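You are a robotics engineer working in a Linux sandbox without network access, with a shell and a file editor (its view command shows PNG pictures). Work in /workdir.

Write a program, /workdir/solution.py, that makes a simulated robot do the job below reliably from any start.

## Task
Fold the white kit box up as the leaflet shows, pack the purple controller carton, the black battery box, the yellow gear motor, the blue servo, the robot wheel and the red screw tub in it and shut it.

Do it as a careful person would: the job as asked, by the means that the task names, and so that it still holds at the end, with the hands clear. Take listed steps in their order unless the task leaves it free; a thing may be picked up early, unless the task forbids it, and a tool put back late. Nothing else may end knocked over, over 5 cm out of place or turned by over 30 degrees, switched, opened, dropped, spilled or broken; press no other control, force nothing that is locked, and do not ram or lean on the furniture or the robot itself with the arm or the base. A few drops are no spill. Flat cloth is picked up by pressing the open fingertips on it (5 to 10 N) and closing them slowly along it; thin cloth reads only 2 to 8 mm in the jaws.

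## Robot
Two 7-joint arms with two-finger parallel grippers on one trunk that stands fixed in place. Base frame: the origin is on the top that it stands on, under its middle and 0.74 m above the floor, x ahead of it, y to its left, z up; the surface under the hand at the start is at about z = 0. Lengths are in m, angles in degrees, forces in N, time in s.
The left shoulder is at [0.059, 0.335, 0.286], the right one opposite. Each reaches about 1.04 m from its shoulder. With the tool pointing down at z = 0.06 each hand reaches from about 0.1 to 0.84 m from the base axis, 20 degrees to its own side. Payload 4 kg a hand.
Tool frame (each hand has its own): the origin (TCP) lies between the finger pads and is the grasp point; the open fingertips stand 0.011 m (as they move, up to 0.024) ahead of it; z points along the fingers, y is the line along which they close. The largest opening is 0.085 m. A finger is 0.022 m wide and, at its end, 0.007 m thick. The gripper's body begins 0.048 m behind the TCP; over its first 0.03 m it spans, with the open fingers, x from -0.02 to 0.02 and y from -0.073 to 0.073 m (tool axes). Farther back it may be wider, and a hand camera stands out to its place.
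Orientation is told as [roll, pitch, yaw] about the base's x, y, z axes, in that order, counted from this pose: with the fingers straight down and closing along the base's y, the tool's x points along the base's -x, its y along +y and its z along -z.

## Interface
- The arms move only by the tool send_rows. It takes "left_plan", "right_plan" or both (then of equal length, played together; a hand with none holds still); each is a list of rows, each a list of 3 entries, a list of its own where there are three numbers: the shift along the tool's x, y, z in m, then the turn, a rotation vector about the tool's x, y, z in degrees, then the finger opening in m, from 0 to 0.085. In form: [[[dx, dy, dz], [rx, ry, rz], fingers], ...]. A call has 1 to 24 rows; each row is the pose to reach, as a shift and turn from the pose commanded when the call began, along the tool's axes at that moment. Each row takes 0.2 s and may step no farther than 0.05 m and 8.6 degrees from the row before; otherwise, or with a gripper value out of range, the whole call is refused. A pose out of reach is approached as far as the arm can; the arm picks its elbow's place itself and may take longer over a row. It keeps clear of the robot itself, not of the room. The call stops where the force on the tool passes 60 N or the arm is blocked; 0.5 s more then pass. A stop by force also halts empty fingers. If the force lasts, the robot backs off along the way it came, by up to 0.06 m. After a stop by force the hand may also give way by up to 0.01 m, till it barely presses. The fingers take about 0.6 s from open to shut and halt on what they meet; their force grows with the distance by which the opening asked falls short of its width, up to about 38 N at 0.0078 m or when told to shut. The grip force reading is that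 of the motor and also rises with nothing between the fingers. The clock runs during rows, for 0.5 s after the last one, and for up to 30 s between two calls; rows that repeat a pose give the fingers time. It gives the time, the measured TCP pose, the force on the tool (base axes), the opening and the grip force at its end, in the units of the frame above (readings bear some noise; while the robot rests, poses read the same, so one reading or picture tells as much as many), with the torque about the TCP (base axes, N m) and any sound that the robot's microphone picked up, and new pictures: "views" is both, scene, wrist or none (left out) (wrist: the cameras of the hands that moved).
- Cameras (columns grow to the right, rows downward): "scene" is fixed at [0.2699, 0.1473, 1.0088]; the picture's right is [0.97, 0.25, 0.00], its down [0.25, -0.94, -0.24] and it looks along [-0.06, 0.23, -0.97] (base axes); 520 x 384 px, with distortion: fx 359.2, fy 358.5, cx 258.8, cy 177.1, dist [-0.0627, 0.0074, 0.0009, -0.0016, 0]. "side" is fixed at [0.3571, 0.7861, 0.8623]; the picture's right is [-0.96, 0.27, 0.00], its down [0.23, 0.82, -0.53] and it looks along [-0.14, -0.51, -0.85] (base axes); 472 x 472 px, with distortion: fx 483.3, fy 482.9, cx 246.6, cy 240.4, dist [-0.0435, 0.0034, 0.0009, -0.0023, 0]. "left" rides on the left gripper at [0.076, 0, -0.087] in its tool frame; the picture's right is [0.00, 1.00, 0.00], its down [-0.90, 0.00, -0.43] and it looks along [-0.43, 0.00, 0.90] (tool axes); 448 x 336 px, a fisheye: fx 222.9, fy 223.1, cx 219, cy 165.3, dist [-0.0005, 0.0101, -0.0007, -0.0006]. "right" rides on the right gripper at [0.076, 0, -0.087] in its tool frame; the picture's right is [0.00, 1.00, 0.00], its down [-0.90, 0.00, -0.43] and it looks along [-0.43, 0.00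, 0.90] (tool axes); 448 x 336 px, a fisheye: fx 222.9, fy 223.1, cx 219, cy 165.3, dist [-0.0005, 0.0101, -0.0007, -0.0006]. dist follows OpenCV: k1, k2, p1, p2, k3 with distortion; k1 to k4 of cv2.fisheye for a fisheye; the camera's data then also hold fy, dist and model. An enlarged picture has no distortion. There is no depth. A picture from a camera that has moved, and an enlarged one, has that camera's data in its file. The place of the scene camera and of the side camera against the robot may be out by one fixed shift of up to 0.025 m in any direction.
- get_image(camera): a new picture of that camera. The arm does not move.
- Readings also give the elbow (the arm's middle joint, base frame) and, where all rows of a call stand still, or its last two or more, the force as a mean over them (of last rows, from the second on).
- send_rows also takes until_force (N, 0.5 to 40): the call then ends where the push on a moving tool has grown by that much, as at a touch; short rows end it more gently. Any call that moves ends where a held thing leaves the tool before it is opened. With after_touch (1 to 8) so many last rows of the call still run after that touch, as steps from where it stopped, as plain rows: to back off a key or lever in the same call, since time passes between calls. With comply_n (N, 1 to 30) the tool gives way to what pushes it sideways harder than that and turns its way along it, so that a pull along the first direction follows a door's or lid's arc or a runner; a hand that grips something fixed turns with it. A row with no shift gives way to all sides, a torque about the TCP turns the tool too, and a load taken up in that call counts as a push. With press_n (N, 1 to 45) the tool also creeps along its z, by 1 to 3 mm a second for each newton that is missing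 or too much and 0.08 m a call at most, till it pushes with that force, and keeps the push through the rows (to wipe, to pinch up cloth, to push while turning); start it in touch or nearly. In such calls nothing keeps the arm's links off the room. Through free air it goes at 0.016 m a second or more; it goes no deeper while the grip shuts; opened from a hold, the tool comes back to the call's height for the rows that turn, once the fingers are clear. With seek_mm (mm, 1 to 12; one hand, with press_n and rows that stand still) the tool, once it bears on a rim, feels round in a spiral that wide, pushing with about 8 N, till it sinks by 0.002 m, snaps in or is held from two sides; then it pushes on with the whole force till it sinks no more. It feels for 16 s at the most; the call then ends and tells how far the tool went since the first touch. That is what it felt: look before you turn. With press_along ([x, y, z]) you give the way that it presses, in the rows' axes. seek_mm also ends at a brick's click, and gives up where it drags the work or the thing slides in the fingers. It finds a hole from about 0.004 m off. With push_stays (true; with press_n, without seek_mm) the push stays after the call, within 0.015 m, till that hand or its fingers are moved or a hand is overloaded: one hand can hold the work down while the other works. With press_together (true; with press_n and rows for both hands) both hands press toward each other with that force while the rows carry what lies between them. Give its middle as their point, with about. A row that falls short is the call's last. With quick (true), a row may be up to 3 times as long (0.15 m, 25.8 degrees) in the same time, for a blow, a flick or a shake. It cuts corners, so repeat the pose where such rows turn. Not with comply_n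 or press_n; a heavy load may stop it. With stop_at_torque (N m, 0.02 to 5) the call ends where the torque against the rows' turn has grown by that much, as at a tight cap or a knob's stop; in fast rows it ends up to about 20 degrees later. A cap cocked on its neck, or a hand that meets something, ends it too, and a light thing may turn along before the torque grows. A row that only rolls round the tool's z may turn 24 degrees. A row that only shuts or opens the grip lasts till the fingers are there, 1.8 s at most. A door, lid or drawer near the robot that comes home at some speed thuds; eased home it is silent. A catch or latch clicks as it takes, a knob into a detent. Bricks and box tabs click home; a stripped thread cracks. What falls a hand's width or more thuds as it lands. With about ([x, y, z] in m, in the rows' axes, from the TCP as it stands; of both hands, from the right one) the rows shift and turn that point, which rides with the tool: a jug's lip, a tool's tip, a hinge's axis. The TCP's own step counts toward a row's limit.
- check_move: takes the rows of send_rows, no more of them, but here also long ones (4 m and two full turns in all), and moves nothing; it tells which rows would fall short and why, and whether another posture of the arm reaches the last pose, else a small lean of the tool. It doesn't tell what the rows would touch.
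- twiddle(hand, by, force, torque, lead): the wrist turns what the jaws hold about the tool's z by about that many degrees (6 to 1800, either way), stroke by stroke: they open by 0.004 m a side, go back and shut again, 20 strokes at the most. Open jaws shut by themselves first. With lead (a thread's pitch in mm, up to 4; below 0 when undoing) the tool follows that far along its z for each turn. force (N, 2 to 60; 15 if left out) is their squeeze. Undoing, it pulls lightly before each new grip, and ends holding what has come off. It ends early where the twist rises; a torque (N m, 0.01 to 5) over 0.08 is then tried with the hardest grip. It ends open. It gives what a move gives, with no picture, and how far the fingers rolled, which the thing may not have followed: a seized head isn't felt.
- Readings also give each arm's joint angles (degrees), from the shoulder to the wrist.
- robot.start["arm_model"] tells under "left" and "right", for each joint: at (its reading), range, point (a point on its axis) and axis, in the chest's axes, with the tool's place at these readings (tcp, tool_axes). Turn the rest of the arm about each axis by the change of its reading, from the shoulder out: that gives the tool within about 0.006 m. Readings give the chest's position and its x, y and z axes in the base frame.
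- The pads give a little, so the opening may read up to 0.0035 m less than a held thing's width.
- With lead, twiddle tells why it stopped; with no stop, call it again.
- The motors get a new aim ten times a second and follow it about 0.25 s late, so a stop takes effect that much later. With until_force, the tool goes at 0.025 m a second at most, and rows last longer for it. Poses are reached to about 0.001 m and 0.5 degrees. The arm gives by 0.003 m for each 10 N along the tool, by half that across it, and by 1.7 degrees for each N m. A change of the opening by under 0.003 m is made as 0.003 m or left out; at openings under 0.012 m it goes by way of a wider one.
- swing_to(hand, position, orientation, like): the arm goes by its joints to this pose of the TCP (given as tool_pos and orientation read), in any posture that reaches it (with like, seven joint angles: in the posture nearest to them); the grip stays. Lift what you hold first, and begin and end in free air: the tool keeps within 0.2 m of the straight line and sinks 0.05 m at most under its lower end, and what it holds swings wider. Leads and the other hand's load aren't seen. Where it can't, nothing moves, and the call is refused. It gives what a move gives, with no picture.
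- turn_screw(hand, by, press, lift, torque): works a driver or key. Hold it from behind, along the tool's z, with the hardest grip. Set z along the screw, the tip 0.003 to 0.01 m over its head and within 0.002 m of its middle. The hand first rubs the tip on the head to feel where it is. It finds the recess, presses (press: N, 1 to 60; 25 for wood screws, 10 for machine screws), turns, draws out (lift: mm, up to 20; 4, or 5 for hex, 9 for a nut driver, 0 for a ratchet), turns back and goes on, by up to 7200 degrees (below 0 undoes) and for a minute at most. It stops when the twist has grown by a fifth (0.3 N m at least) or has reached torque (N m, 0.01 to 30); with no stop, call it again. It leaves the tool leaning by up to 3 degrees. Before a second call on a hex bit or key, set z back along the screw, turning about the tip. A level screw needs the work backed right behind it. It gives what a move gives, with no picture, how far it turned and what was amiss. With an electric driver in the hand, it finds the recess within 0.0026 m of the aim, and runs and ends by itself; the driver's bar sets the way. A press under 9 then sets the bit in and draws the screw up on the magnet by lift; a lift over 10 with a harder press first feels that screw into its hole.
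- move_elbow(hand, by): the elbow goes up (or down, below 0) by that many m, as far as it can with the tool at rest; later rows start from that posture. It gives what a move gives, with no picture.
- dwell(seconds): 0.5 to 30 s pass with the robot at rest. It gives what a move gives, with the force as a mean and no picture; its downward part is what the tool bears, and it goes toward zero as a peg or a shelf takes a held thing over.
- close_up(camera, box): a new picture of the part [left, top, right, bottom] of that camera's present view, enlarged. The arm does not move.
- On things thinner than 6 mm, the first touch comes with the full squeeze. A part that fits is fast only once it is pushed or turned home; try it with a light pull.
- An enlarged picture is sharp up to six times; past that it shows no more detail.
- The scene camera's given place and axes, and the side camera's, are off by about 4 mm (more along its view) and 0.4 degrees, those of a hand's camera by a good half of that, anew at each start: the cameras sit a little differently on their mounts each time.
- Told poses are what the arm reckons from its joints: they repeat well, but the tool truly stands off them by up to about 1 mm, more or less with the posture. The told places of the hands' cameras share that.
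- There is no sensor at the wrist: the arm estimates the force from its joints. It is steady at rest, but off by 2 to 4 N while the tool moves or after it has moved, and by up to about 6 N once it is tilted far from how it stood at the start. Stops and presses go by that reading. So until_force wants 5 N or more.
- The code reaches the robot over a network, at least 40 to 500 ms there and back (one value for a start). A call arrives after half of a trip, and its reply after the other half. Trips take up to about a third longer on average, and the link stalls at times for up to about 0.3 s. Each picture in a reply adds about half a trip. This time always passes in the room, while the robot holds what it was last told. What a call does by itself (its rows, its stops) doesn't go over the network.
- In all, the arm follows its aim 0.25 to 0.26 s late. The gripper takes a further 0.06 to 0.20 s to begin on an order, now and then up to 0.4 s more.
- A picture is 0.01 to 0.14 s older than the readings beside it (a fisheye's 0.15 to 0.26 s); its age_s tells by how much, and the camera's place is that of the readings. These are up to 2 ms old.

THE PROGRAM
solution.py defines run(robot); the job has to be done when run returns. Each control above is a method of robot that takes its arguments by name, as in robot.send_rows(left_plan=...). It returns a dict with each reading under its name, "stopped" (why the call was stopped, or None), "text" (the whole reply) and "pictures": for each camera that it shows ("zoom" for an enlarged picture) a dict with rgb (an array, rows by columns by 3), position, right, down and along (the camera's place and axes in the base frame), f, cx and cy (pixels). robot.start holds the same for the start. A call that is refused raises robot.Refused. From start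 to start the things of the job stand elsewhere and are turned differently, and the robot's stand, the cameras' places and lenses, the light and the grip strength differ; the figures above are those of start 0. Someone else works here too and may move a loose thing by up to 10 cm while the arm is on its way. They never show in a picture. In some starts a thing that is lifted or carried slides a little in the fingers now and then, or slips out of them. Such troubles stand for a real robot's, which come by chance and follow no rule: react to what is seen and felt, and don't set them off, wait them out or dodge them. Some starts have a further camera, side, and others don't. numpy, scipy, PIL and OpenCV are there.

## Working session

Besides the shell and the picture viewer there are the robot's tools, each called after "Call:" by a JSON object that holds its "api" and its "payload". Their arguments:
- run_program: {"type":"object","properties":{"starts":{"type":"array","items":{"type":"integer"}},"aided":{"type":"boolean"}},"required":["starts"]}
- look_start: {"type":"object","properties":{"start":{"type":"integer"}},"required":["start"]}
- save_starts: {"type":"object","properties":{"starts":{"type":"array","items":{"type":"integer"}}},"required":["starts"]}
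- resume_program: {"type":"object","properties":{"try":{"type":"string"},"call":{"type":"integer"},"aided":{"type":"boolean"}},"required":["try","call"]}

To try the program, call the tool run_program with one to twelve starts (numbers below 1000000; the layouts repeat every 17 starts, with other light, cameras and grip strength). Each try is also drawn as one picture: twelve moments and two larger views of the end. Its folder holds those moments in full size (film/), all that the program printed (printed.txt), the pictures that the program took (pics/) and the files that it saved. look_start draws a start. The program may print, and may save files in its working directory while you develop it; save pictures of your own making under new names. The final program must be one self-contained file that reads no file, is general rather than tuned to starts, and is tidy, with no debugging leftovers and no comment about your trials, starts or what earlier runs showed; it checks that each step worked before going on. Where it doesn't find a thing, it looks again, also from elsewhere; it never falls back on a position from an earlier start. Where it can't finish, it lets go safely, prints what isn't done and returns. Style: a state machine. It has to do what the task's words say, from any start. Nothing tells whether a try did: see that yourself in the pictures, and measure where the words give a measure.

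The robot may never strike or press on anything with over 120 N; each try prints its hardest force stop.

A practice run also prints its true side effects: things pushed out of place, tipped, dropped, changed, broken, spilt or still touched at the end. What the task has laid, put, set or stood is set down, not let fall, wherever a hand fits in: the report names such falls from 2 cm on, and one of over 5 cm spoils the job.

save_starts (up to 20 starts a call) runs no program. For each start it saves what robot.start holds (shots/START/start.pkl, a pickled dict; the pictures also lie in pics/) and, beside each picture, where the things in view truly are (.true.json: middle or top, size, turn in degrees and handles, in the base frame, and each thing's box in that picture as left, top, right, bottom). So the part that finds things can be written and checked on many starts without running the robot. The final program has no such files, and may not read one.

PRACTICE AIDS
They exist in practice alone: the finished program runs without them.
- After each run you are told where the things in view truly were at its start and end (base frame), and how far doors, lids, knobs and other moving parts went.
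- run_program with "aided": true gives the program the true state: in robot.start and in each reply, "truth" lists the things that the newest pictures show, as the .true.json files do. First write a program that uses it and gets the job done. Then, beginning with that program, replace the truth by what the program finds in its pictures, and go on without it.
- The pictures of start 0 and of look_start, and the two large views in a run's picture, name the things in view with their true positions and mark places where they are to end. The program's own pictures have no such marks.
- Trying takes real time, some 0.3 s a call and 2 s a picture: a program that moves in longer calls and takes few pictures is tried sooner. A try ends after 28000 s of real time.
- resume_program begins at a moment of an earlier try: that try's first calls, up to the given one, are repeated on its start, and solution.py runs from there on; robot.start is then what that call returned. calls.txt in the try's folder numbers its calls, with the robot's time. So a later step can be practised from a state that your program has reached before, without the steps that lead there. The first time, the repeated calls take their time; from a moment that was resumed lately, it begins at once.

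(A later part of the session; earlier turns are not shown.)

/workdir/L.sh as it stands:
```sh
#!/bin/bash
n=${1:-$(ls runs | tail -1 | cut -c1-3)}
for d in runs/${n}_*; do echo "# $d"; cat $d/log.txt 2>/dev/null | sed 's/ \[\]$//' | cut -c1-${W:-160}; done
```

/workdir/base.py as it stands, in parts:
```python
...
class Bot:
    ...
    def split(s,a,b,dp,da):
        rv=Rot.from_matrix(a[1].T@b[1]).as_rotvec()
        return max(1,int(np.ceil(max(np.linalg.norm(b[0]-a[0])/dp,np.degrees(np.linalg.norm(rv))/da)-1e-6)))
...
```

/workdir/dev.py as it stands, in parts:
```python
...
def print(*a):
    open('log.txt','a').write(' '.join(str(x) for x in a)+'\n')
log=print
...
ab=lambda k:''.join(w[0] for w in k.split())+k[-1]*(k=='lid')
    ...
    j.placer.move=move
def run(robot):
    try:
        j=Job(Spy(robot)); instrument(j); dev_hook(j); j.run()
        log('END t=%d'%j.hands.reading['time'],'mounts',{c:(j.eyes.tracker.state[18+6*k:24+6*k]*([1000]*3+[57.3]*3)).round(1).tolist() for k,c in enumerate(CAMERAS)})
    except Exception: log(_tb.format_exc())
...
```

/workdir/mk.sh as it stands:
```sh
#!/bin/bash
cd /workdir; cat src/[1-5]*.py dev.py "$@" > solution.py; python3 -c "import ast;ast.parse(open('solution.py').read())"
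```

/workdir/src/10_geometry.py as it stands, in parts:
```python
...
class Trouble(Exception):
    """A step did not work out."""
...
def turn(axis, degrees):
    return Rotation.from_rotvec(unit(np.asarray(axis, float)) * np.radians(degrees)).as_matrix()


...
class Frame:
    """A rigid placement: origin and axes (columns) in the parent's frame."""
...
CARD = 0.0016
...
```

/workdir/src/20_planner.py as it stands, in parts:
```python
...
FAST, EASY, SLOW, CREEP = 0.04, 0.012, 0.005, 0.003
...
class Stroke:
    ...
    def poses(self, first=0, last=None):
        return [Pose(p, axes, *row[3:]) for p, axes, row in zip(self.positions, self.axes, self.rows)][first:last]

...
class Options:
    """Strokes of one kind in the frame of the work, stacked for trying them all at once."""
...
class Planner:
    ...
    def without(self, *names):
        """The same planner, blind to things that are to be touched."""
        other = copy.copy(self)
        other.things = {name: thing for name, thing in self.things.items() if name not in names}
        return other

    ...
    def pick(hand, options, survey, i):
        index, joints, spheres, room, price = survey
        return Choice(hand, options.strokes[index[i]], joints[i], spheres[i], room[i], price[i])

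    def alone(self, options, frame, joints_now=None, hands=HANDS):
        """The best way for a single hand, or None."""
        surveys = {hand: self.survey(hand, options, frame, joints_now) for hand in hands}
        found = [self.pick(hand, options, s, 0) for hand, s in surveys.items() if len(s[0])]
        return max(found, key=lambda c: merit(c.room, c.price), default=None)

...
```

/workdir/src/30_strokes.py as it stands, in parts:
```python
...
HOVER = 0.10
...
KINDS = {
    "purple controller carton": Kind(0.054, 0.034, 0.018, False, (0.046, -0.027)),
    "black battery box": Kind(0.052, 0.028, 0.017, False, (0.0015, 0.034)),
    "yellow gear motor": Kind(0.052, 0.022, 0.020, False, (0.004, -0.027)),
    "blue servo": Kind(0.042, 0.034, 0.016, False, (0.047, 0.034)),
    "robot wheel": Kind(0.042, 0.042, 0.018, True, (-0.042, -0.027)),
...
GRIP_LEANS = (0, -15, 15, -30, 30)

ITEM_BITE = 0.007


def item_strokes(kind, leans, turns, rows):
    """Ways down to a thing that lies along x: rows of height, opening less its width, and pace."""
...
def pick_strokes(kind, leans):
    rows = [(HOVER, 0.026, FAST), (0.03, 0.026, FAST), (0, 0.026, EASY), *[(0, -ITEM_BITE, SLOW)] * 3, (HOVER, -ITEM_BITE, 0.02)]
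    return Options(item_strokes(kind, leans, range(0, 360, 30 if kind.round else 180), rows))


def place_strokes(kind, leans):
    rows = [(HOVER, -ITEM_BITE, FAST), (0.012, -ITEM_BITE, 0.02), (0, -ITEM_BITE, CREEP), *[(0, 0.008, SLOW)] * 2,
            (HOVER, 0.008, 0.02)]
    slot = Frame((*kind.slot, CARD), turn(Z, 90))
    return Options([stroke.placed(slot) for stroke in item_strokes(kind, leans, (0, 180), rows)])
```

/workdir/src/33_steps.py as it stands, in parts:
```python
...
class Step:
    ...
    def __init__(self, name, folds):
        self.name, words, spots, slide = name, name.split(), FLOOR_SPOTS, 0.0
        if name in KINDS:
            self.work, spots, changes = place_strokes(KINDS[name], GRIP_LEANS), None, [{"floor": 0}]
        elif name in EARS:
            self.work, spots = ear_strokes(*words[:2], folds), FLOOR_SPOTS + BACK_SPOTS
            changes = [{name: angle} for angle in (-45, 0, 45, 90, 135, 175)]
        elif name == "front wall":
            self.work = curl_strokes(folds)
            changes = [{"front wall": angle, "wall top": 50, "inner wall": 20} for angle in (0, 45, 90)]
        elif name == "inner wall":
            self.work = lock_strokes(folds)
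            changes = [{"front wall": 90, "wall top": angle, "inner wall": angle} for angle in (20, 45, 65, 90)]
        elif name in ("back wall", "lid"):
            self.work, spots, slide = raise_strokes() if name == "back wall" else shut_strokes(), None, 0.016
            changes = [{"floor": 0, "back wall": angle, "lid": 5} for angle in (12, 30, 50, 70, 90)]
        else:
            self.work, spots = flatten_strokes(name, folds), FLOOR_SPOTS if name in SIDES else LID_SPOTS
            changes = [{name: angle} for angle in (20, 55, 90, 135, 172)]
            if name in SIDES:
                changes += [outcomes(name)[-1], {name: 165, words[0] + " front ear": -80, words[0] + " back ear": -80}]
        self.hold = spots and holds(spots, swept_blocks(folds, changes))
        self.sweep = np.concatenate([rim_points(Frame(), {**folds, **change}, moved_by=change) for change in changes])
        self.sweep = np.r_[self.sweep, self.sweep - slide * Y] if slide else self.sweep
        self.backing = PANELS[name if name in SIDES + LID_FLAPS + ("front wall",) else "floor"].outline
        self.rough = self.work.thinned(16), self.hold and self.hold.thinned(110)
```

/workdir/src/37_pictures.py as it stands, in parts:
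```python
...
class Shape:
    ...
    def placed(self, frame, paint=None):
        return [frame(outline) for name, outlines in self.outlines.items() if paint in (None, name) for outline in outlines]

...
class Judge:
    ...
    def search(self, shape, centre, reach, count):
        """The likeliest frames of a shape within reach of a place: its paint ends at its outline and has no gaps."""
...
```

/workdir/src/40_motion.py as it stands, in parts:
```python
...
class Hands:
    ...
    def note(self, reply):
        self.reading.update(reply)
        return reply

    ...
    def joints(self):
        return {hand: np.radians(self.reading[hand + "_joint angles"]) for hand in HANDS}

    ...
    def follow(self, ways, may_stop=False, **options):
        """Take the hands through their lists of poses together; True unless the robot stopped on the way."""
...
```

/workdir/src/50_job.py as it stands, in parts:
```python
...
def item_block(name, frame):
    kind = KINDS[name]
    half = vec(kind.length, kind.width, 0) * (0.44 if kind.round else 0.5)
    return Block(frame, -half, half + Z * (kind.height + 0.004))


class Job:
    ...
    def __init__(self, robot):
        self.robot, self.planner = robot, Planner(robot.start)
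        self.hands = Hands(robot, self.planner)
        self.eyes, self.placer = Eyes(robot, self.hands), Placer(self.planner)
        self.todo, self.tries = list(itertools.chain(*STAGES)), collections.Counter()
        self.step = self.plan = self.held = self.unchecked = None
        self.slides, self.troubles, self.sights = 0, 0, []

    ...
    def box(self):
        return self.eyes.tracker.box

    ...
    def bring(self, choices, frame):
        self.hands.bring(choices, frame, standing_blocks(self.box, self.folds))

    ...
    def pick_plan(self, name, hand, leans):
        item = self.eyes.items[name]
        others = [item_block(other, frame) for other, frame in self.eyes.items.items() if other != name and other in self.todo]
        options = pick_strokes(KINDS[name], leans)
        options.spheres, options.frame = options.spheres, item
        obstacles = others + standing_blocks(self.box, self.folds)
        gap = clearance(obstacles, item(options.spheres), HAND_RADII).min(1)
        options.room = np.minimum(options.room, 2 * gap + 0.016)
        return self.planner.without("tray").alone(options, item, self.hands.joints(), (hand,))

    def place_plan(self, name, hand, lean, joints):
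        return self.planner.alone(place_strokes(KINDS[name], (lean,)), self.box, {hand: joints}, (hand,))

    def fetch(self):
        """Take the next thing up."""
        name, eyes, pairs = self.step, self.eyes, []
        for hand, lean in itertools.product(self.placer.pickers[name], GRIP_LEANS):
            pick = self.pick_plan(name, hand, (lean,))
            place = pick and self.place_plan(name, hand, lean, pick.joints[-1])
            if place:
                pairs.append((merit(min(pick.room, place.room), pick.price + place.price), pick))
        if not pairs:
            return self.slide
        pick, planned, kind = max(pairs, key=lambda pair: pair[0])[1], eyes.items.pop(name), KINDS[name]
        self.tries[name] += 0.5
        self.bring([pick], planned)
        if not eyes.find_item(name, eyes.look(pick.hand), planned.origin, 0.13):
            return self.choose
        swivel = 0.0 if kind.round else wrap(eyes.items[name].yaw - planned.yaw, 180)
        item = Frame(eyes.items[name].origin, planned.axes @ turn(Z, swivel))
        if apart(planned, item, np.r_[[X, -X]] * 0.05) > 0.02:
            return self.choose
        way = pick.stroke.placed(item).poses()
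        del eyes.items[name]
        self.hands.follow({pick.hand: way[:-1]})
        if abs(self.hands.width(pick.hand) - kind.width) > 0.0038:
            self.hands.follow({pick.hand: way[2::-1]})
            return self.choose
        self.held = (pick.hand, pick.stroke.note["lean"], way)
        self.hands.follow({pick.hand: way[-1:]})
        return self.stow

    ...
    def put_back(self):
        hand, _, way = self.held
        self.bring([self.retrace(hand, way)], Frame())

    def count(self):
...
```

Call:
{"api": "run_program", "payload": {"starts": [2,3,10,12], "aided": true}}

```text
start 2: the program ran to its end; ended at 109 s after 64 calls; force stops 0; side effects: none; picture: runs/040_start2/film.png
truly, at the start (base frame, m): white kit box middle [0.327, 0.381, 0.001], turned 117.0 degrees; purple controller carton middle [0.62, 0.603, 0.013], turned -132.0 degrees; white kit box inside top [0.326, 0.381, 0.002], turned 117.0 degrees; black battery box middle [0.561, 0.539, 0.013], turned -135.0 degrees; yellow gear motor middle [0.564, 0.655, 0.014], turned -131.0 degrees; blue servo middle [0.506, 0.589, 0.012], turned -134.0 degrees; robot wheel middle [0.508, 0.706, 0.013], turned -130.0 degrees; red screw tub middle [0.449, 0.642, 0.014], turned -133.0 degrees; goods tray middle [0.535, 0.623, 0.005], turned -133.0 degrees; box leaflet middle [0.534, 0.149, 0.133], turned -132.0 degrees; white kit box right front ear middle [0.359, 0.541, 0.001], turned to -0.0 degrees (shut 90.0, open 0.0); white kit box inner wall middle [0.468, 0.454, 0.001], turned to -0.0 degrees (shut 90.0, open 0.0); white kit box wall top middle [0.443, 0.441, 0.001], turned to -0.0 degrees (shut 90.0, open 0.0); white kit box front wall middle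 [0.417, 0.428, 0.001], turned to -0.0 degrees (shut 90.0, open 0.0); white kit box left back ear middle [0.297, 0.222, 0.001], turned to 0.0 degrees (shut 90.0, open 0.0); white kit box left lid wing middle [0.202, 0.183, 0.001], turned to 0.0 degrees (shut 90.0, open 0.0)
truly, at the end (base frame, m): white kit box middle [0.327, 0.382, 0.001], turned 118.0 degrees; purple controller carton middle [0.62, 0.603, 0.013], turned -132.0 degrees; white kit box inside top [0.326, 0.381, 0.002], turned 118.0 degrees; black battery box middle [0.561, 0.539, 0.013], turned -135.0 degrees; yellow gear motor middle [0.564, 0.655, 0.014], turned -131.0 degrees; blue servo middle [0.506, 0.589, 0.012], turned -134.0 degrees; robot wheel middle [0.508, 0.706, 0.013], turned -130.0 degrees; red screw tub middle [0.449, 0.642, 0.014], turned -133.0 degrees; white kit box left side middle [0.375, 0.29, 0.028], turned to 84.3 degrees (shut 90.0, open 0.0); white kit box right front ear middle [0.356, 0.532, 0.026], turned to -37.5 degrees (shut 90.0, open 0.0); white kit box left front ear middle [0.468, 0.319, 0.026], turned to -34.7 degrees (shut 90.0, open 0.0); white kit box right side middle [0.28, 0.472, 0.028], turned to 86.8 degrees (shut 90.0, open 0.0); white kit box front wall middle [0.417, 0.428, 0.001], turned to 0.0 degrees (shut 90.0, open 0.0); white kit box wall top middle [0.443, 0.442, 0.001], turned to -0.0 degrees (shut 90.0, open 0.0); white kit box inner wall middle [0.468, 0.455, 0.001], turned to -0.0 degrees (shut 90.0, open 0.0); white kit box left back ear middle [0.299, 0.231, 0.025], turned to -37.0 degrees (shut 90.0, open 0.0)
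truly, parts that move: white kit box right front ear turns from 90 (shut) to 0 (open) degrees: -0 at the start, -76.6 to -0 on the way, -37.5 at the end; white kit box inner wall turns from 90 (shut) to 0 (open) degrees: -0 at the start, -0 to -0 on the way, -0 at the end; white kit box wall top turns from 90 (shut) to 0 (open) degrees: -0 at the start, -0 to -0 on the way, -0 at the end; white kit box front wall turns from 90 (shut) to 0 (open) degrees: -0 at the start, -0 to -0 on the way, 0 at the end; white kit box left back ear turns from 90 (shut) to 0 (open) degrees: 0 at the start, -72 to 0.2 on the way, -37 at the end; white kit box left lid wing turns from 90 (shut) to 0 (open) degrees: 0 at the start, 0 to 0 on the way, 0 at the end; white kit box back wall turns from 90 (shut) to 0 (open) degrees: -0 at the start, -0 to 0.3 on the way, 0.1 at the end; white kit box left side turns from 90 (shut) to 0 (open) degrees: 0 at the start, 0 to 163.3 on the way, 84.3 at the end

start 3: the program ran to its end; ended at 132 s after 67 calls; force stops 0; side effects: none; picture: runs/040_start3/film.png
truly, at the start (base frame, m): white kit box middle [0.293, 0.362, 0.001], turned 130.0 degrees; purple controller carton middle [0.611, 0.609, 0.013], turned -147.0 degrees; white kit box inside top [0.292, 0.362, 0.002], turned 130.0 degrees; black battery box middle [0.536, 0.562, 0.013], turned -150.0 degrees; yellow gear motor middle [0.571, 0.673, 0.014], turned -146.0 degrees; blue servo middle [0.497, 0.625, 0.012], turned -149.0 degrees; robot wheel middle [0.531, 0.738, 0.013], turned -145.0 degrees; red screw tub middle [0.456, 0.691, 0.014], turned -148.0 degrees; goods tray middle [0.533, 0.65, 0.005], turned -148.0 degrees; box leaflet middle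 [0.509, 0.189, 0.133], turned -128.0 degrees; white kit box inner wall middle [0.414, 0.464, 0.001], turned to -0.0 degrees (shut 90.0, open 0.0); white kit box right front ear middle [0.289, 0.525, 0.001], turned to -0.0 degrees (shut 90.0, open 0.0); white kit box wall top middle [0.392, 0.446, 0.001], turned to -0.0 degrees (shut 90.0, open 0.0); white kit box front wall middle [0.37, 0.427, 0.001], turned to -0.0 degrees (shut 90.0, open 0.0); white kit box left back ear middle [0.297, 0.2, 0.001], turned to 0.0 degrees (shut 90.0, open 0.0); white kit box left lid wing middle [0.214, 0.142, 0.001], turned to 0.0 degrees (shut 90.0, open 0.0)
truly, at the end (base frame, m): white kit box middle [0.292, 0.362, 0.001], turned 130.0 degrees; purple controller carton middle [0.611, 0.609, 0.013], turned -147.0 degrees; white kit box inside top [0.291, 0.361, 0.002], turned 130.0 degrees; black battery box middle [0.536, 0.562, 0.013], turned -150.0 degrees; yellow gear motor middle [0.571, 0.673, 0.014], turned -146.0 degrees; blue servo middle [0.497, 0.625, 0.012], turned -149.0 degrees; robot wheel middle [0.531, 0.738, 0.013], turned -145.0 degrees; red screw tub middle [0.456, 0.691, 0.014], turned -148.0 degrees; white kit box left side middle [0.358, 0.283, 0.028], turned to 85.9 degrees (shut 90.0, open 0.0); white kit box right front ear middle [0.289, 0.515, 0.026], turned to -37.7 degrees (shut 90.0, open 0.0); white kit box right side middle [0.227, 0.441, 0.028], turned to 87.3 degrees (shut 90.0, open 0.0); white kit box left back ear middle [0.296, 0.209, 0.026], turned to -39.0 degrees (shut 90.0, open 0.0); white kit box front wall middle [0.37, 0.426, 0.001], turned to 0.0 degrees (shut 90.0, open 0.0); white kit box left front ear middle [0.443, 0.33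, 0.026], turned to -36.1 degrees (shut 90.0, open 0.0); white kit box wall top middle [0.393, 0.445, 0.001], turned to -0.0 degrees (shut 90.0, open 0.0); white kit box back wall middle [0.214, 0.298, 0.001], turned to 0.1 degrees (shut 90.0, open 0.0)
truly, parts that move: white kit box inner wall turns from 90 (shut) to 0 (open) degrees: -0 at the start, -0 to -0 on the way, -0 at the end; white kit box right front ear turns from 90 (shut) to 0 (open) degrees: -0 at the start, -75.8 to -0 on the way, -37.7 at the end; white kit box wall top turns from 90 (shut) to 0 (open) degrees: -0 at the start, -0 to -0 on the way, -0 at the end; white kit box front wall turns from 90 (shut) to 0 (open) degrees: -0 at the start, -0 to 0.1 on the way, 0 at the end; white kit box left back ear turns from 90 (shut) to 0 (open) degrees: 0 at the start, -77.2 to 0.2 on the way, -39 at the end; white kit box left lid wing turns from 90 (shut) to 0 (open) degrees: 0 at the start, 0 to 0 on the way, 0 at the end; white kit box back wall turns from 90 (shut) to 0 (open) degrees: -0 at the start, -0 to 0.3 on the way, 0.1 at the end; white kit box left side turns from 90 (shut) to 0 (open) degrees: 0 at the start, 0 to 163.9 on the way, 85.9 at the end

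start 10: the program ran to its end; ended at 128 s after 74 calls; force stops 0; side effects: none; picture: runs/040_start10/film.png
truly, at the start (base frame, m): white kit box middle [0.141, 0.177, 0.001], turned -12.0 degrees; purple controller carton middle [0.115, -0.169, 0.013], turned 89.0 degrees; white kit box inside top [0.141, 0.178, 0.002], turned -12.0 degrees; black battery box middle [0.118, -0.081, 0.013], turned 86.0 degrees; yellow gear motor middle [0.191, -0.172, 0.014], turned 90.0 degrees; blue servo middle [0.192, -0.084, 0.012], turned 87.0 degrees; robot wheel middle [0.267, -0.175, 0.013], turned 91.0 degrees; red screw tub middle [0.27, -0.087, 0.014], turned 88.0 degrees; white kit box right front ear middle [0.244, 0.051, 0.001], turned to -0.0 degrees (shut 90.0, open 0.0); white kit box right side middle [0.265, 0.15, 0.001], turned to 0.0 degrees (shut 90.0, open 0.0); white kit box right back ear middle [0.286, 0.249, 0.001], turned to 0.0 degrees (shut 90.0, open 0.0); white kit box front wall middle [0.119, 0.078, 0.001], turned to -0.0 degrees (shut 90.0, open 0.0); white kit box wall top middle [0.113, 0.05, 0.001], turned to -0.0 degrees (shut 90.0, open 0.0); white kit box inner wall middle [0.107, 0.022, 0.001], turned to -0.0 degrees (shut 90.0, open 0.0); goods tray middle [0.193, -0.128, 0.005], turned 88.0 degrees; white kit box right lid wing middle [0.298, 0.35, 0.001], turned to 0.0 degrees (shut 90.0, open 0.0)
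truly, at the end (base frame, m): white kit box middle [0.237, 0.208, 0.001], turned 38.0 degrees; purple controller carton middle [0.115, -0.169, 0.013], turned 89.0 degrees; white kit box inside top [0.236, 0.209, 0.002], turned 38.0 degrees; black battery box middle [0.118, -0.081, 0.013], turned 86.0 degrees; yellow gear motor middle [0.191, -0.172, 0.014], turned 90.0 degrees; blue servo middle [0.192, -0.084, 0.012], turned 87.0 degrees; robot wheel middle [0.267, -0.175, 0.013], turned 91.0 degrees; red screw tub middle [0.27, -0.087, 0.014], turned 88.0 degrees; white kit box left side middle [0.155, 0.145, 0.028], turned to 86.3 degrees (shut 90.0, open 0.0); white kit box right front ear middle [0.39, 0.206, 0.026], turned to -36.2 degrees (shut 90.0, open 0.0); white kit box right side middle [0.318, 0.271, 0.028], turned to 85.8 degrees (shut 90.0, open 0.0); white kit box front wall middle [0.299, 0.128, 0.001], turned to 0.1 degrees (shut 90.0, open 0.0); white kit box left front ear middle [0.2, 0.059, 0.026], turned to -36.8 degrees (shut 90.0, open 0.0); white kit box left back ear middle [0.084, 0.208, 0.026], turned to -39.8 degrees (shut 90.0, open 0.0); white kit box wall top middle [0.316, 0.105, 0.001], turned to 0.0 degrees (shut 90.0, open 0.0); white kit box inner wall middle [0.334, 0.082, 0.001], turned to 0.0 degrees (shut 90.0, open 0.0)
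truly, parts that move: white kit box right front ear turns from 90 (shut) to 0 (open) degrees: -0 at the start, -73.9 to -0 on the way, -36.2 at the end; white kit box right side turns from 90 (shut) to 0 (open) degrees: 0 at the start, 0 to 164.5 on the way, 85.8 at the end; white kit box right back ear turns from 90 (shut) to 0 (open) degrees: 0 at the start, -80.1 to 0 on the way, -39.3 at the end; white kit box front wall turns from 90 (shut) to 0 (open) degrees: -0 at the start, -0 to 0.2 on the way, 0.1 at the end; white kit box wall top turns from 90 (shut) to 0 (open) degrees: -0 at the start, -0 to -0 on the way, 0 at the end; white kit box inner wall turns from 90 (shut) to 0 (open) degrees: -0 at the start, -0 to -0 on the way, 0 at the end; white kit box right lid wing turns from 90 (shut) to 0 (open) degrees: 0 at the start, 0 to 0 on the way, -0 at the end; white kit box back wall turns from 90 (shut) to 0 (open) degrees: -0 at the start, -0.3 to -0 on the way, -0.2 at the end

start 12: the program ran to its end; ended at 200 s after 96 calls; force stops 0; side effects: none; picture: runs/040_start12/film.png
truly, at the start (base frame, m): white kit box middle [0.108, 0.122, 0.001], turned 124.0 degrees; purple controller carton middle [0.405, 0.376, 0.013], turned -133.0 degrees; white kit box inside top [0.107, 0.121, 0.002], turned 124.0 degrees; black battery box middle [0.344, 0.313, 0.013], turned -136.0 degrees; yellow gear motor middle [0.35, 0.429, 0.014], turned -132.0 degrees; blue servo middle [0.291, 0.364, 0.012], turned -135.0 degrees; robot wheel middle [0.295, 0.482, 0.013], turned -131.0 degrees; red screw tub middle [0.234, 0.418, 0.014], turned -134.0 degrees; goods tray middle [0.32, 0.397, 0.005], turned -134.0 degrees; box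 leaflet middle [0.257, -0.102, 0.133], turned -146.0 degrees; white kit box left front ear middle [0.264, 0.073, 0.001], turned to -0.0 degrees (shut 90.0, open 0.0); white kit box left side middle [0.18, 0.016, 0.001], turned to 0.0 degrees (shut 90.0, open 0.0); white kit box inner wall middle [0.24, 0.211, 0.001], turned to -0.0 degrees (shut 90.0, open 0.0); white kit box wall top middle [0.216, 0.195, 0.001], turned to -0.0 degrees (shut 90.0, open 0.0); white kit box front wall middle [0.192, 0.179, 0.001], turned to -0.0 degrees (shut 90.0, open 0.0); white kit box right front ear middle [0.121, 0.284, 0.001], turned to -0.0 degrees (shut 90.0, open 0.0)
truly, at the end (base frame, m): white kit box middle [0.055, 0.068, 0.001], turned 125.0 degrees; purple controller carton middle [0.405, 0.376, 0.013], turned -133.0 degrees; white kit box inside top [0.054, 0.067, 0.002], turned 125.0 degrees; black battery box middle [0.344, 0.313, 0.013], turned -136.0 degrees; yellow gear motor middle [0.35, 0.429, 0.014], turned -132.0 degrees; blue servo middle [0.291, 0.364, 0.012], turned -135.0 degrees; robot wheel middle [0.295, 0.482, 0.013], turned -131.0 degrees; red screw tub middle [0.234, 0.418, 0.014], turned -134.0 degrees; white kit box right side middle [-0.004, 0.152, 0.028], turned to 86.8 degrees (shut 90.0, open 0.0); white kit box left front ear middle [0.201, 0.024, 0.027], turned to -37.8 degrees (shut 90.0, open 0.0); white kit box left side middle [0.113, -0.016, 0.028], turned to 87.7 degrees (shut 90.0, open 0.0); white kit box front wall middle [0.138, 0.126, 0.001], turned to 0.0 degrees (shut 90.0, open 0.0); white kit box right front ear middle [0.065, 0.221, 0.026], turned to -36.9 degrees (shut 90.0, open 0.0); white kit box wall top middle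 [0.162, 0.142, 0.001], turned to 0.0 degrees (shut 90.0, open 0.0); white kit box right back ear middle [-0.091, 0.114, 0.026], turned to -39.7 degrees (shut 90.0, open 0.0); white kit box inner wall middle [0.185, 0.158, 0.001], turned to 0.0 degrees (shut 90.0, open 0.0)
truly, parts that move: white kit box left front ear turns from 90 (shut) to 0 (open) degrees: -0 at the start, -74.7 to -0 on the way, -37.8 at the end; white kit box left side turns from 90 (shut) to 0 (open) degrees: 0 at the start, 0 to 164.8 on the way, 87.7 at the end; white kit box inner wall turns from 90 (shut) to 0 (open) degrees: -0 at the start, -0 to -0 on the way, 0 at the end; white kit box wall top turns from 90 (shut) to 0 (open) degrees: -0 at the start, -0 to -0 on the way, 0 at the end; white kit box front wall turns from 90 (shut) to 0 (open) degrees: -0 at the start, -0 to 0.1 on the way, 0 at the end; white kit box right front ear turns from 90 (shut) to 0 (open) degrees: -0 at the start, -72.8 to 0.1 on the way, -36.9 at the end; white kit box back wall turns from 90 (shut) to 0 (open) degrees: -0 at the start, -0 to 0.1 on the way, 0 at the end; white kit box right back ear turns from 90 (shut) to 0 (open) degrees: 0 at the start, -77.7 to 0.2 on the way, -39.7 at the end
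```

```bash
cd /workdir; W=200 ./L.sh
```

```text
# runs/040_start10
SURVEY None t=0 call=0 pic=0 
     lescsi seen box 139,173,-12 d2.7 err -0.4,-3.7,-0.2 
     riscsi seen box 141,173,-12 d2.3 err 0.8,-3.1,-0.2 
     lescsi seen box 140,175,-12 d1.0 err -0.1,-1.1,-0.2 
     riscsi seen box 140,176,-12 d0.9 err -0.1,-0.4,-0.3 
FOLD right side t=35 call=29 pic=19 right m8 z[ 0.  0. -1.]
     rilesc seen box 140,176,-12 d0.8 err 0.1,-0.8,-0.3 
     ri seen box 141,176,-12 d1.2 err 0.3,-0.9,-0.4 
CHECK right side t=74 call=43 pic=23 
     leriscsi seen box 140,176,-12 d0.9 err 0.2,-1.2,-0.2 
   -> OK rs=87/86 rfe=-37/-36 rbe=-38/-39 pinch None votes [-13743 -12152  -8516  -6781  -2702  -2265      0]
SLIDE left side t=74 call=47 pic=27 
     move ('left', {'wall': 'right side'}, 15, array([0.237, 0.207]), 38)
     lesc seen box 140,176,-12 d0.9 err 0.1,-1.2,-0.2 
     lesc seen box 236,205,37 d1.1 err -1.4,-1.6,-0.4 
FOLD left side t=98 call=58 pic=31 right m19 z[ 0.  0. -1.]
     rilesc seen box 236,206,37 d0.8 err -1.0,-1.2,-0.2 
     ri seen box 237,206,38 d1.1 err -1.1,-1.5,0.0 
CHECK left side t=126 call=70 pic=35 
     leriscsi seen box 236,206,37 d0.8 err -0.9,-0.8,-0.5 
   -> OK ls=86/86 lfe=-37/-37 lbe=-39/-40 pinch None votes [-4294 -5550 -5841 -3259 -1853 -2490     0]
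The box is folded, packed and shut.
Traceback (most recent call last):
  File "solution.py", line 2198, in run
    log('END t=%d'%j.hands.reading['time'],'mounts',{c:(j.eyes.tracker.state[18+6*k:24+6*k]*([1000]*3+[57.3]*3)).round(1).tolist() for k,c in enumerate(CAMERAS)})
                                                        ~~~~~~~~~~~~~~~~~~~~~~~~~~~~~~~~~~~^^~~~~~~~~~~~~~~~~~~
ValueError: operands could not be broadcast together with shapes (5,) (6,) 

# runs/040_start12
SURVEY None t=0 call=0 pic=0 
     lescsi seen box 110,122,123 d1.5 err -1.1,-1.8,-0.1 
     riscsi seen box 110,121,124 d1.4 err -1.5,-2.1,0.0 
     lescsi seen box 109,120,124 d1.0 err -1.9,-0.9,0.0 
     riscsi seen box 109,121,124 d0.9 err -1.6,-1.3,0.0 
   cpu survey 10
SLIDE left side t=60 call=33 pic=19 
     move ('left', {}, 5, array([0.134, 0.153]), 124)
     lesc seen box 110,121,124 d0.9 err -1.7,-1.4,0.0 
     lescsi seen box 127,144,124 d1.0 err -1.5,-0.6,-0.1 
     lescsi seen box 132,151,125 d1.1 err -0.6,-0.3,0.0 
     lesc seen box 132,152,125 d1.0 err -1.8,0.3,0.0 
FOLD left side t=87 call=49 pic=29 right m6 z[ 0.  0. -1.]
     rilesc seen box 132,152,125 d0.8 err -1.6,-0.0,0.1 
     ri seen box 133,152,125 d1.1 err -1.7,-0.3,0.1 
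CHECK left side t=128 call=63 pic=33 
     leriscsi seen box 132,153,124 d0.8 err -1.4,-0.4,-0.4 
   -> OK ls=87/88 lfe=-38/-38 lbe=-40/-41 pinch None votes [-3949 -5556 -5987 -3261 -1939 -2519     0]
SLIDE right side t=128 call=67 pic=37 
     move ('left', {'wall': 'left side'}, 7, array([0.054, 0.069]), 125)
     lesc seen box 132,152,124 d0.8 err -1.5,-0.3,-0.4 
     lesc seen box 55,68,124 d1.1 err -1.6,-0.8,0.3 
FOLD right side t=155 call=77 pic=41 right m19 z[ 0.  0. -1.]
     rilesc seen box 55,67,124 d0.8 err -1.6,-0.4,0.2 
     ri seen box 54,67,124 d1.1 err -1.3,-0.1,0.1 
CHECK right side t=196 call=92 pic=45 
     leriscsi seen box 55,67,124 d0.8 err -0.7,0.2,-0.5 
   -> OK rs=87/87 rfe=-38/-37 rbe=-37/-40 pinch None votes [-14955 -13825 -10324  -6680  -2397  -1942      0]
The box is folded, packed and shut.
Traceback (most recent call last):
  File "solution.py", line 2198, in run
    log('END t=%d'%j.hands.reading['time'],'mounts',{c:(j.eyes.tracker.state[18+6*k:24+6*k]*([1000]*3+[57.3]*3)).round(1).tolist() for k,c in enumerate(CAMERAS)})
                                                        ~~~~~~~~~~~~~~~~~~~~~~~~~~~~~~~~~~~^^~~~~~~~~~~~~~~~~~~
ValueError: operands could not be broadcast together with shapes (5,) (6,) 

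# runs/040_start2
SURVEY None t=0 call=0 pic=0 
     lescsi seen box 329,380,117 d1.7 err -1.7,-1.9,0.5 
     riscsi seen box 329,381,117 d1.3 err -1.0,-2.2,0.5 
     lescsi seen box 329,381,117 d0.9 err -0.5,-2.6,0.6 
     riscsi seen box 329,381,117 d0.7 err -0.6,-2.2,0.6 
   cpu survey 9
FOLD right side t=43 call=30 pic=19 left m19 z[ 0.   0.2 -1. ]
     lerisc seen box 329,381,117 d0.7 err -0.9,-2.0,0.4 
     le seen box 329,381,117 d1.1 err -0.9,-2.3,0.4 
CHECK right side t=80 call=44 pic=23 
     leriscsi seen box 328,380,117 d0.7 err -1.0,-1.7,0.4 
   -> OK rs=87/87 rfe=-38/-38 rbe=-39/-40 pinch None votes [-17417 -14220 -10660  -7467  -2883  -2049      0]
FOLD left side t=80 call=48 pic=27 right m19 z[ 0.  -0.2 -1. ]
     rilesc seen box 329,380,117 d0.6 err -1.1,-1.7,0.5 
     ri seen box 329,380,117 d1.0 err -1.2,-1.7,0.5 
CHECK left side t=108 call=60 pic=31 
     leriscsi seen box 328,381,117 d0.7 err -1.5,-0.9,-0.5 
   -> OK ls=83/84 lfe=-35/-35 lbe=-36/-37 pinch None votes [-3523 -4982 -5192 -2639 -1388 -2668     0]
The box is folded, packed and shut.
Traceback (most recent call last):
  File "solution.py", line 2198, in run
    log('END t=%d'%j.hands.reading['time'],'mounts',{c:(j.eyes.tracker.state[18+6*k:24+6*k]*([1000]*3+[57.3]*3)).round(1).tolist() for k,c in enumerate(CAMERAS)})
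                                                        ~~~~~~~~~~~~~~~~~~~~~~~~~~~~~~~~~~~^^~~~~~~~~~~~~~~~~~~
ValueError: operands could not be broadcast together with shapes (5,) (6,) 

# runs/040_start3
SURVEY None t=0 call=0 pic=0 
     lescsi seen box 292,362,130 d1.7 err 0.7,0.1,0.0 
     riscsi seen box 292,362,130 d1.7 err 0.6,0.3,0.0 
     lescsi seen box 292,362,130 d1.0 err 1.0,-0.1,0.0 
     riscsi seen box 292,363,130 d0.9 err 1.1,-0.9,0.1 
   cpu survey 9
FOLD right side t=53 call=33 pic=19 left m13 z[ 0.   0.4 -0.9]
     lerisc seen box 293,363,130 d0.7 err 0.8,-1.2,0.1 
     le seen box 293,363,130 d1.1 err 0.8,-1.0,0.0 
CHECK right side t=93 call=47 pic=23 
     leriscsi seen box 293,362,129 d0.7 err 0.1,-1.2,-0.0 
   -> OK rs=87/87 rfe=-37/-38 rbe=-39/-40 pinch None votes [-15350 -13203  -9007  -6484  -2262   -790      0]
FOLD left side t=93 call=51 pic=27 right m8 z[ 0.  0. -1.]
     rilesc seen box 293,362,130 d0.6 err 0.0,-1.3,0.0 
     ri seen box 294,362,130 d1.0 err -0.2,-1.6,0.0 
CHECK left side t=130 call=63 pic=31 
     leriscsi seen box 293,362,129 d0.7 err 0.0,-1.4,-0.3 
   -> OK ls=85/86 lfe=-36/-36 lbe=-38/-39 pinch None votes [-5941 -6711 -6472 -3498 -1879 -2713     0]
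The box is folded, packed and shut.
Traceback (most recent call last):
  File "solution.py", line 2198, in run
    log('END t=%d'%j.hands.reading['time'],'mounts',{c:(j.eyes.tracker.state[18+6*k:24+6*k]*([1000]*3+[57.3]*3)).round(1).tolist() for k,c in enumerate(CAMERAS)})
                                                        ~~~~~~~~~~~~~~~~~~~~~~~~~~~~~~~~~~~^^~~~~~~~~~~~~~~~~~~
ValueError: operands could not be broadcast together with shapes (5,) (6,) 
```

```bash
cd /workdir && python3 - <<'E'
s=open('src/30_strokes.py').read()
s=s.replace("def place_strokes(kind, leans):","def slot_of(kind):\n    return Frame((*kind.slot, CARD), turn(Z, 90))\n\n\ndef place_strokes(kind, leans, slot):").replace("    slot = Frame((*kind.slot, CARD), turn(Z, 90))\n    return Options([stroke","    return Options([stroke")
s=s.replace("rows = [(HOVER, 0.026, FAST), (0.03, 0.026, FAST), (0, 0.026, EASY), *[(0, -ITEM_BITE, SLOW)] * 3, (HOVER, -ITEM_BITE, 0.02)]\n    return Options(item_strokes(kind, leans, range(0, 360, 30 if kind.round else 180), rows))",
"""rows = [(HOVER, 0.024, FAST), (0.03, 0.024, FAST), (0, 0.024, EASY), *[(0, -ITEM_BITE, SLOW)] * 3, (HOVER, -ITEM_BITE, 0.02)]
    return Options(item_strokes(kind, leans, range(0, 360, 30 if kind.round else 180), rows))""")
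open('src/30_strokes.py','w').write(s)
s=open('src/33_steps.py').read()
s=s.replace("place_strokes(KINDS[name], GRIP_LEANS)","place_strokes(KINDS[name], GRIP_LEANS, slot_of(KINDS[name]))")
open('src/33_steps.py','w').write(s)
s=open('src/50_job.py').read()
s=s.replace("self.step = self.plan = self.held = self.unchecked = None","self.step = self.plan = self.held = self.unchecked = self.pinched = None")
s=s.replace("        options.spheres, options.frame = options.spheres, item\n","")
s=s.replace('''        return self.planner.alone(place_strokes(KINDS[name], (lean,)), self.box, {hand: joints}, (hand,))''','''        return self.planner.alone(place_strokes(KINDS[name], (lean,), slot_of(KINDS[name])), self.box, {hand: joints}, (hand,))''')
s=s.replace('''self.held = (pick.hand, pick.stroke.note["lean"], way)''','''self.held = (pick.hand, pick.stroke.note["lean"], item)''')
s=s.replace('''        hand, _, way = self.held
        self.bring([self.retrace(hand, way)], Frame())
''','''        hand, lean, item = self.held
        options = place_strokes(KINDS[self.step], (lean,), Frame(Z * 0.004))
        choice = self.planner.without("tray").alone(options, item, self.hands.joints(), (hand,))
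        if not choice:
            raise Trouble("there is no way to set the thing down")
        self.bring([choice], item)
        self.held = None
        self.hands.follow({hand: choice.stroke.placed(item).poses()})
''')
s=s.replace('''        item = Frame(eyes.items[name].origin, planned.axes @ turn(Z, swivel))''','''        item = Frame(eyes.items[name].origin, planned.axes @ turn(Z, swivel))''')
open('src/50_job.py','w').write(s)
s=open('src/30_strokes.py').read()
s=s.replace("""    return Options(item_strokes(kind, leans, range(0, 360, 30 if kind.round else 180), rows))""","""    turns = range(0, 360, 30 if kind.round else 180)
    return Options([stroke.placed(Frame(Z * TRAY_FLOOR)) for stroke in item_strokes(kind, leans, turns, rows)])""").replace("ITEM_BITE = 0.007\n","ITEM_BITE, TRAY_FLOOR = 0.007, 0.004\n")
open('src/30_strokes.py','w').write(s)
s=open('src/50_job.py').read()
s=s.replace("Frame(Z * 0.004)","Frame(Z * TRAY_FLOOR)").replace("kind.height + 0.004","kind.height + TRAY_FLOOR")
open('src/50_job.py','w').write(s)
s=open('dev.py').read()
s=s.replace("state[18+6*k:24+6*k]","state[17+6*k:23+6*k]")
s=s.replace("def run(robot):","""    RES=[]; up=j.eyes.tracker.__class__.update
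    def update(self,judge,count=None):
        r=up(self,judge,count); t=j.robot.fresh.get('white kit box')
        if t: RES.append((self.box.origin[:2],self.box.yaw,t['centre'],t['yaw'],len(j.todo))); __import__('pickle').dump(RES,open('res.pkl','wb'))
        return r
    j.eyes.tracker.__class__.update=update
def run(robot):""")
open('dev.py','w').write(s)
E
./mk.sh; cat > F.sh <<'E'
#!/bin/bash
# short log: states, verdicts, troubles
n=${1:-$(ls runs | tail -1 | cut -c1-3)}
for d in runs/${n}_${2:-*}; do python3 - "$d" <<'P'
import sys,re
L=open(sys.argv[1]+'/log.txt').read().splitlines(); out=[]; ab=lambda k:''.join(w[0] for w in k.split())
for l in L:
    m=re.match(r'([A-Z_]+) (.*?) t=(\d+) call=(\d+)',l)
    if m:
        st,step,t,c=m.groups()
        if st in('CHECK','STOW'): continue
        out.append({'FOLD':'','FETCH':'+'}.get(st,st.lower()+':')+(ab(step) if st in('FOLD','FETCH') else '')+'@'+c)
    elif l.startswith('   ->'):
        if 'FAILED' in l: out.append('\n  !!'+l.strip()[:170]+'\n')
    elif re.match(r'     [a-z]+ (seen|unseen) ',l):
        e=re.search(r'err (\S+?),(\S+?),',l)
        if e and max(abs(float(x)) for x in e.groups())>3.5 and len(out)>1 and ' seen' in l: out.append('\n  ?'+l.strip()[:150]+'\n')
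    elif l.startswith('     item'):
        e=re.search(r'err (\S+?),(\S+?),(\S+)',l)
        if 'False' in l or 'TILT' in l or e and (max(abs(float(x)) for x in e.groups()[:2])>4 or abs(float(e.group(3)))>9): out.append('\n  ?'+l.strip()[:150]+'\n')
    elif l.startswith('     move') and 'None' not in l or l.startswith('   cpu') or l.startswith('   refused swing'): pass
    else: out.append('\n  '+l.strip()[:(12 if l.startswith('END') else 200)]+'\n')
print('#',sys.argv[1],re.sub(r'\n\s*\n','\n',' '.join(out)).rstrip())
P
done
E
chmod +x F.sh
```

```text
(no output)
```

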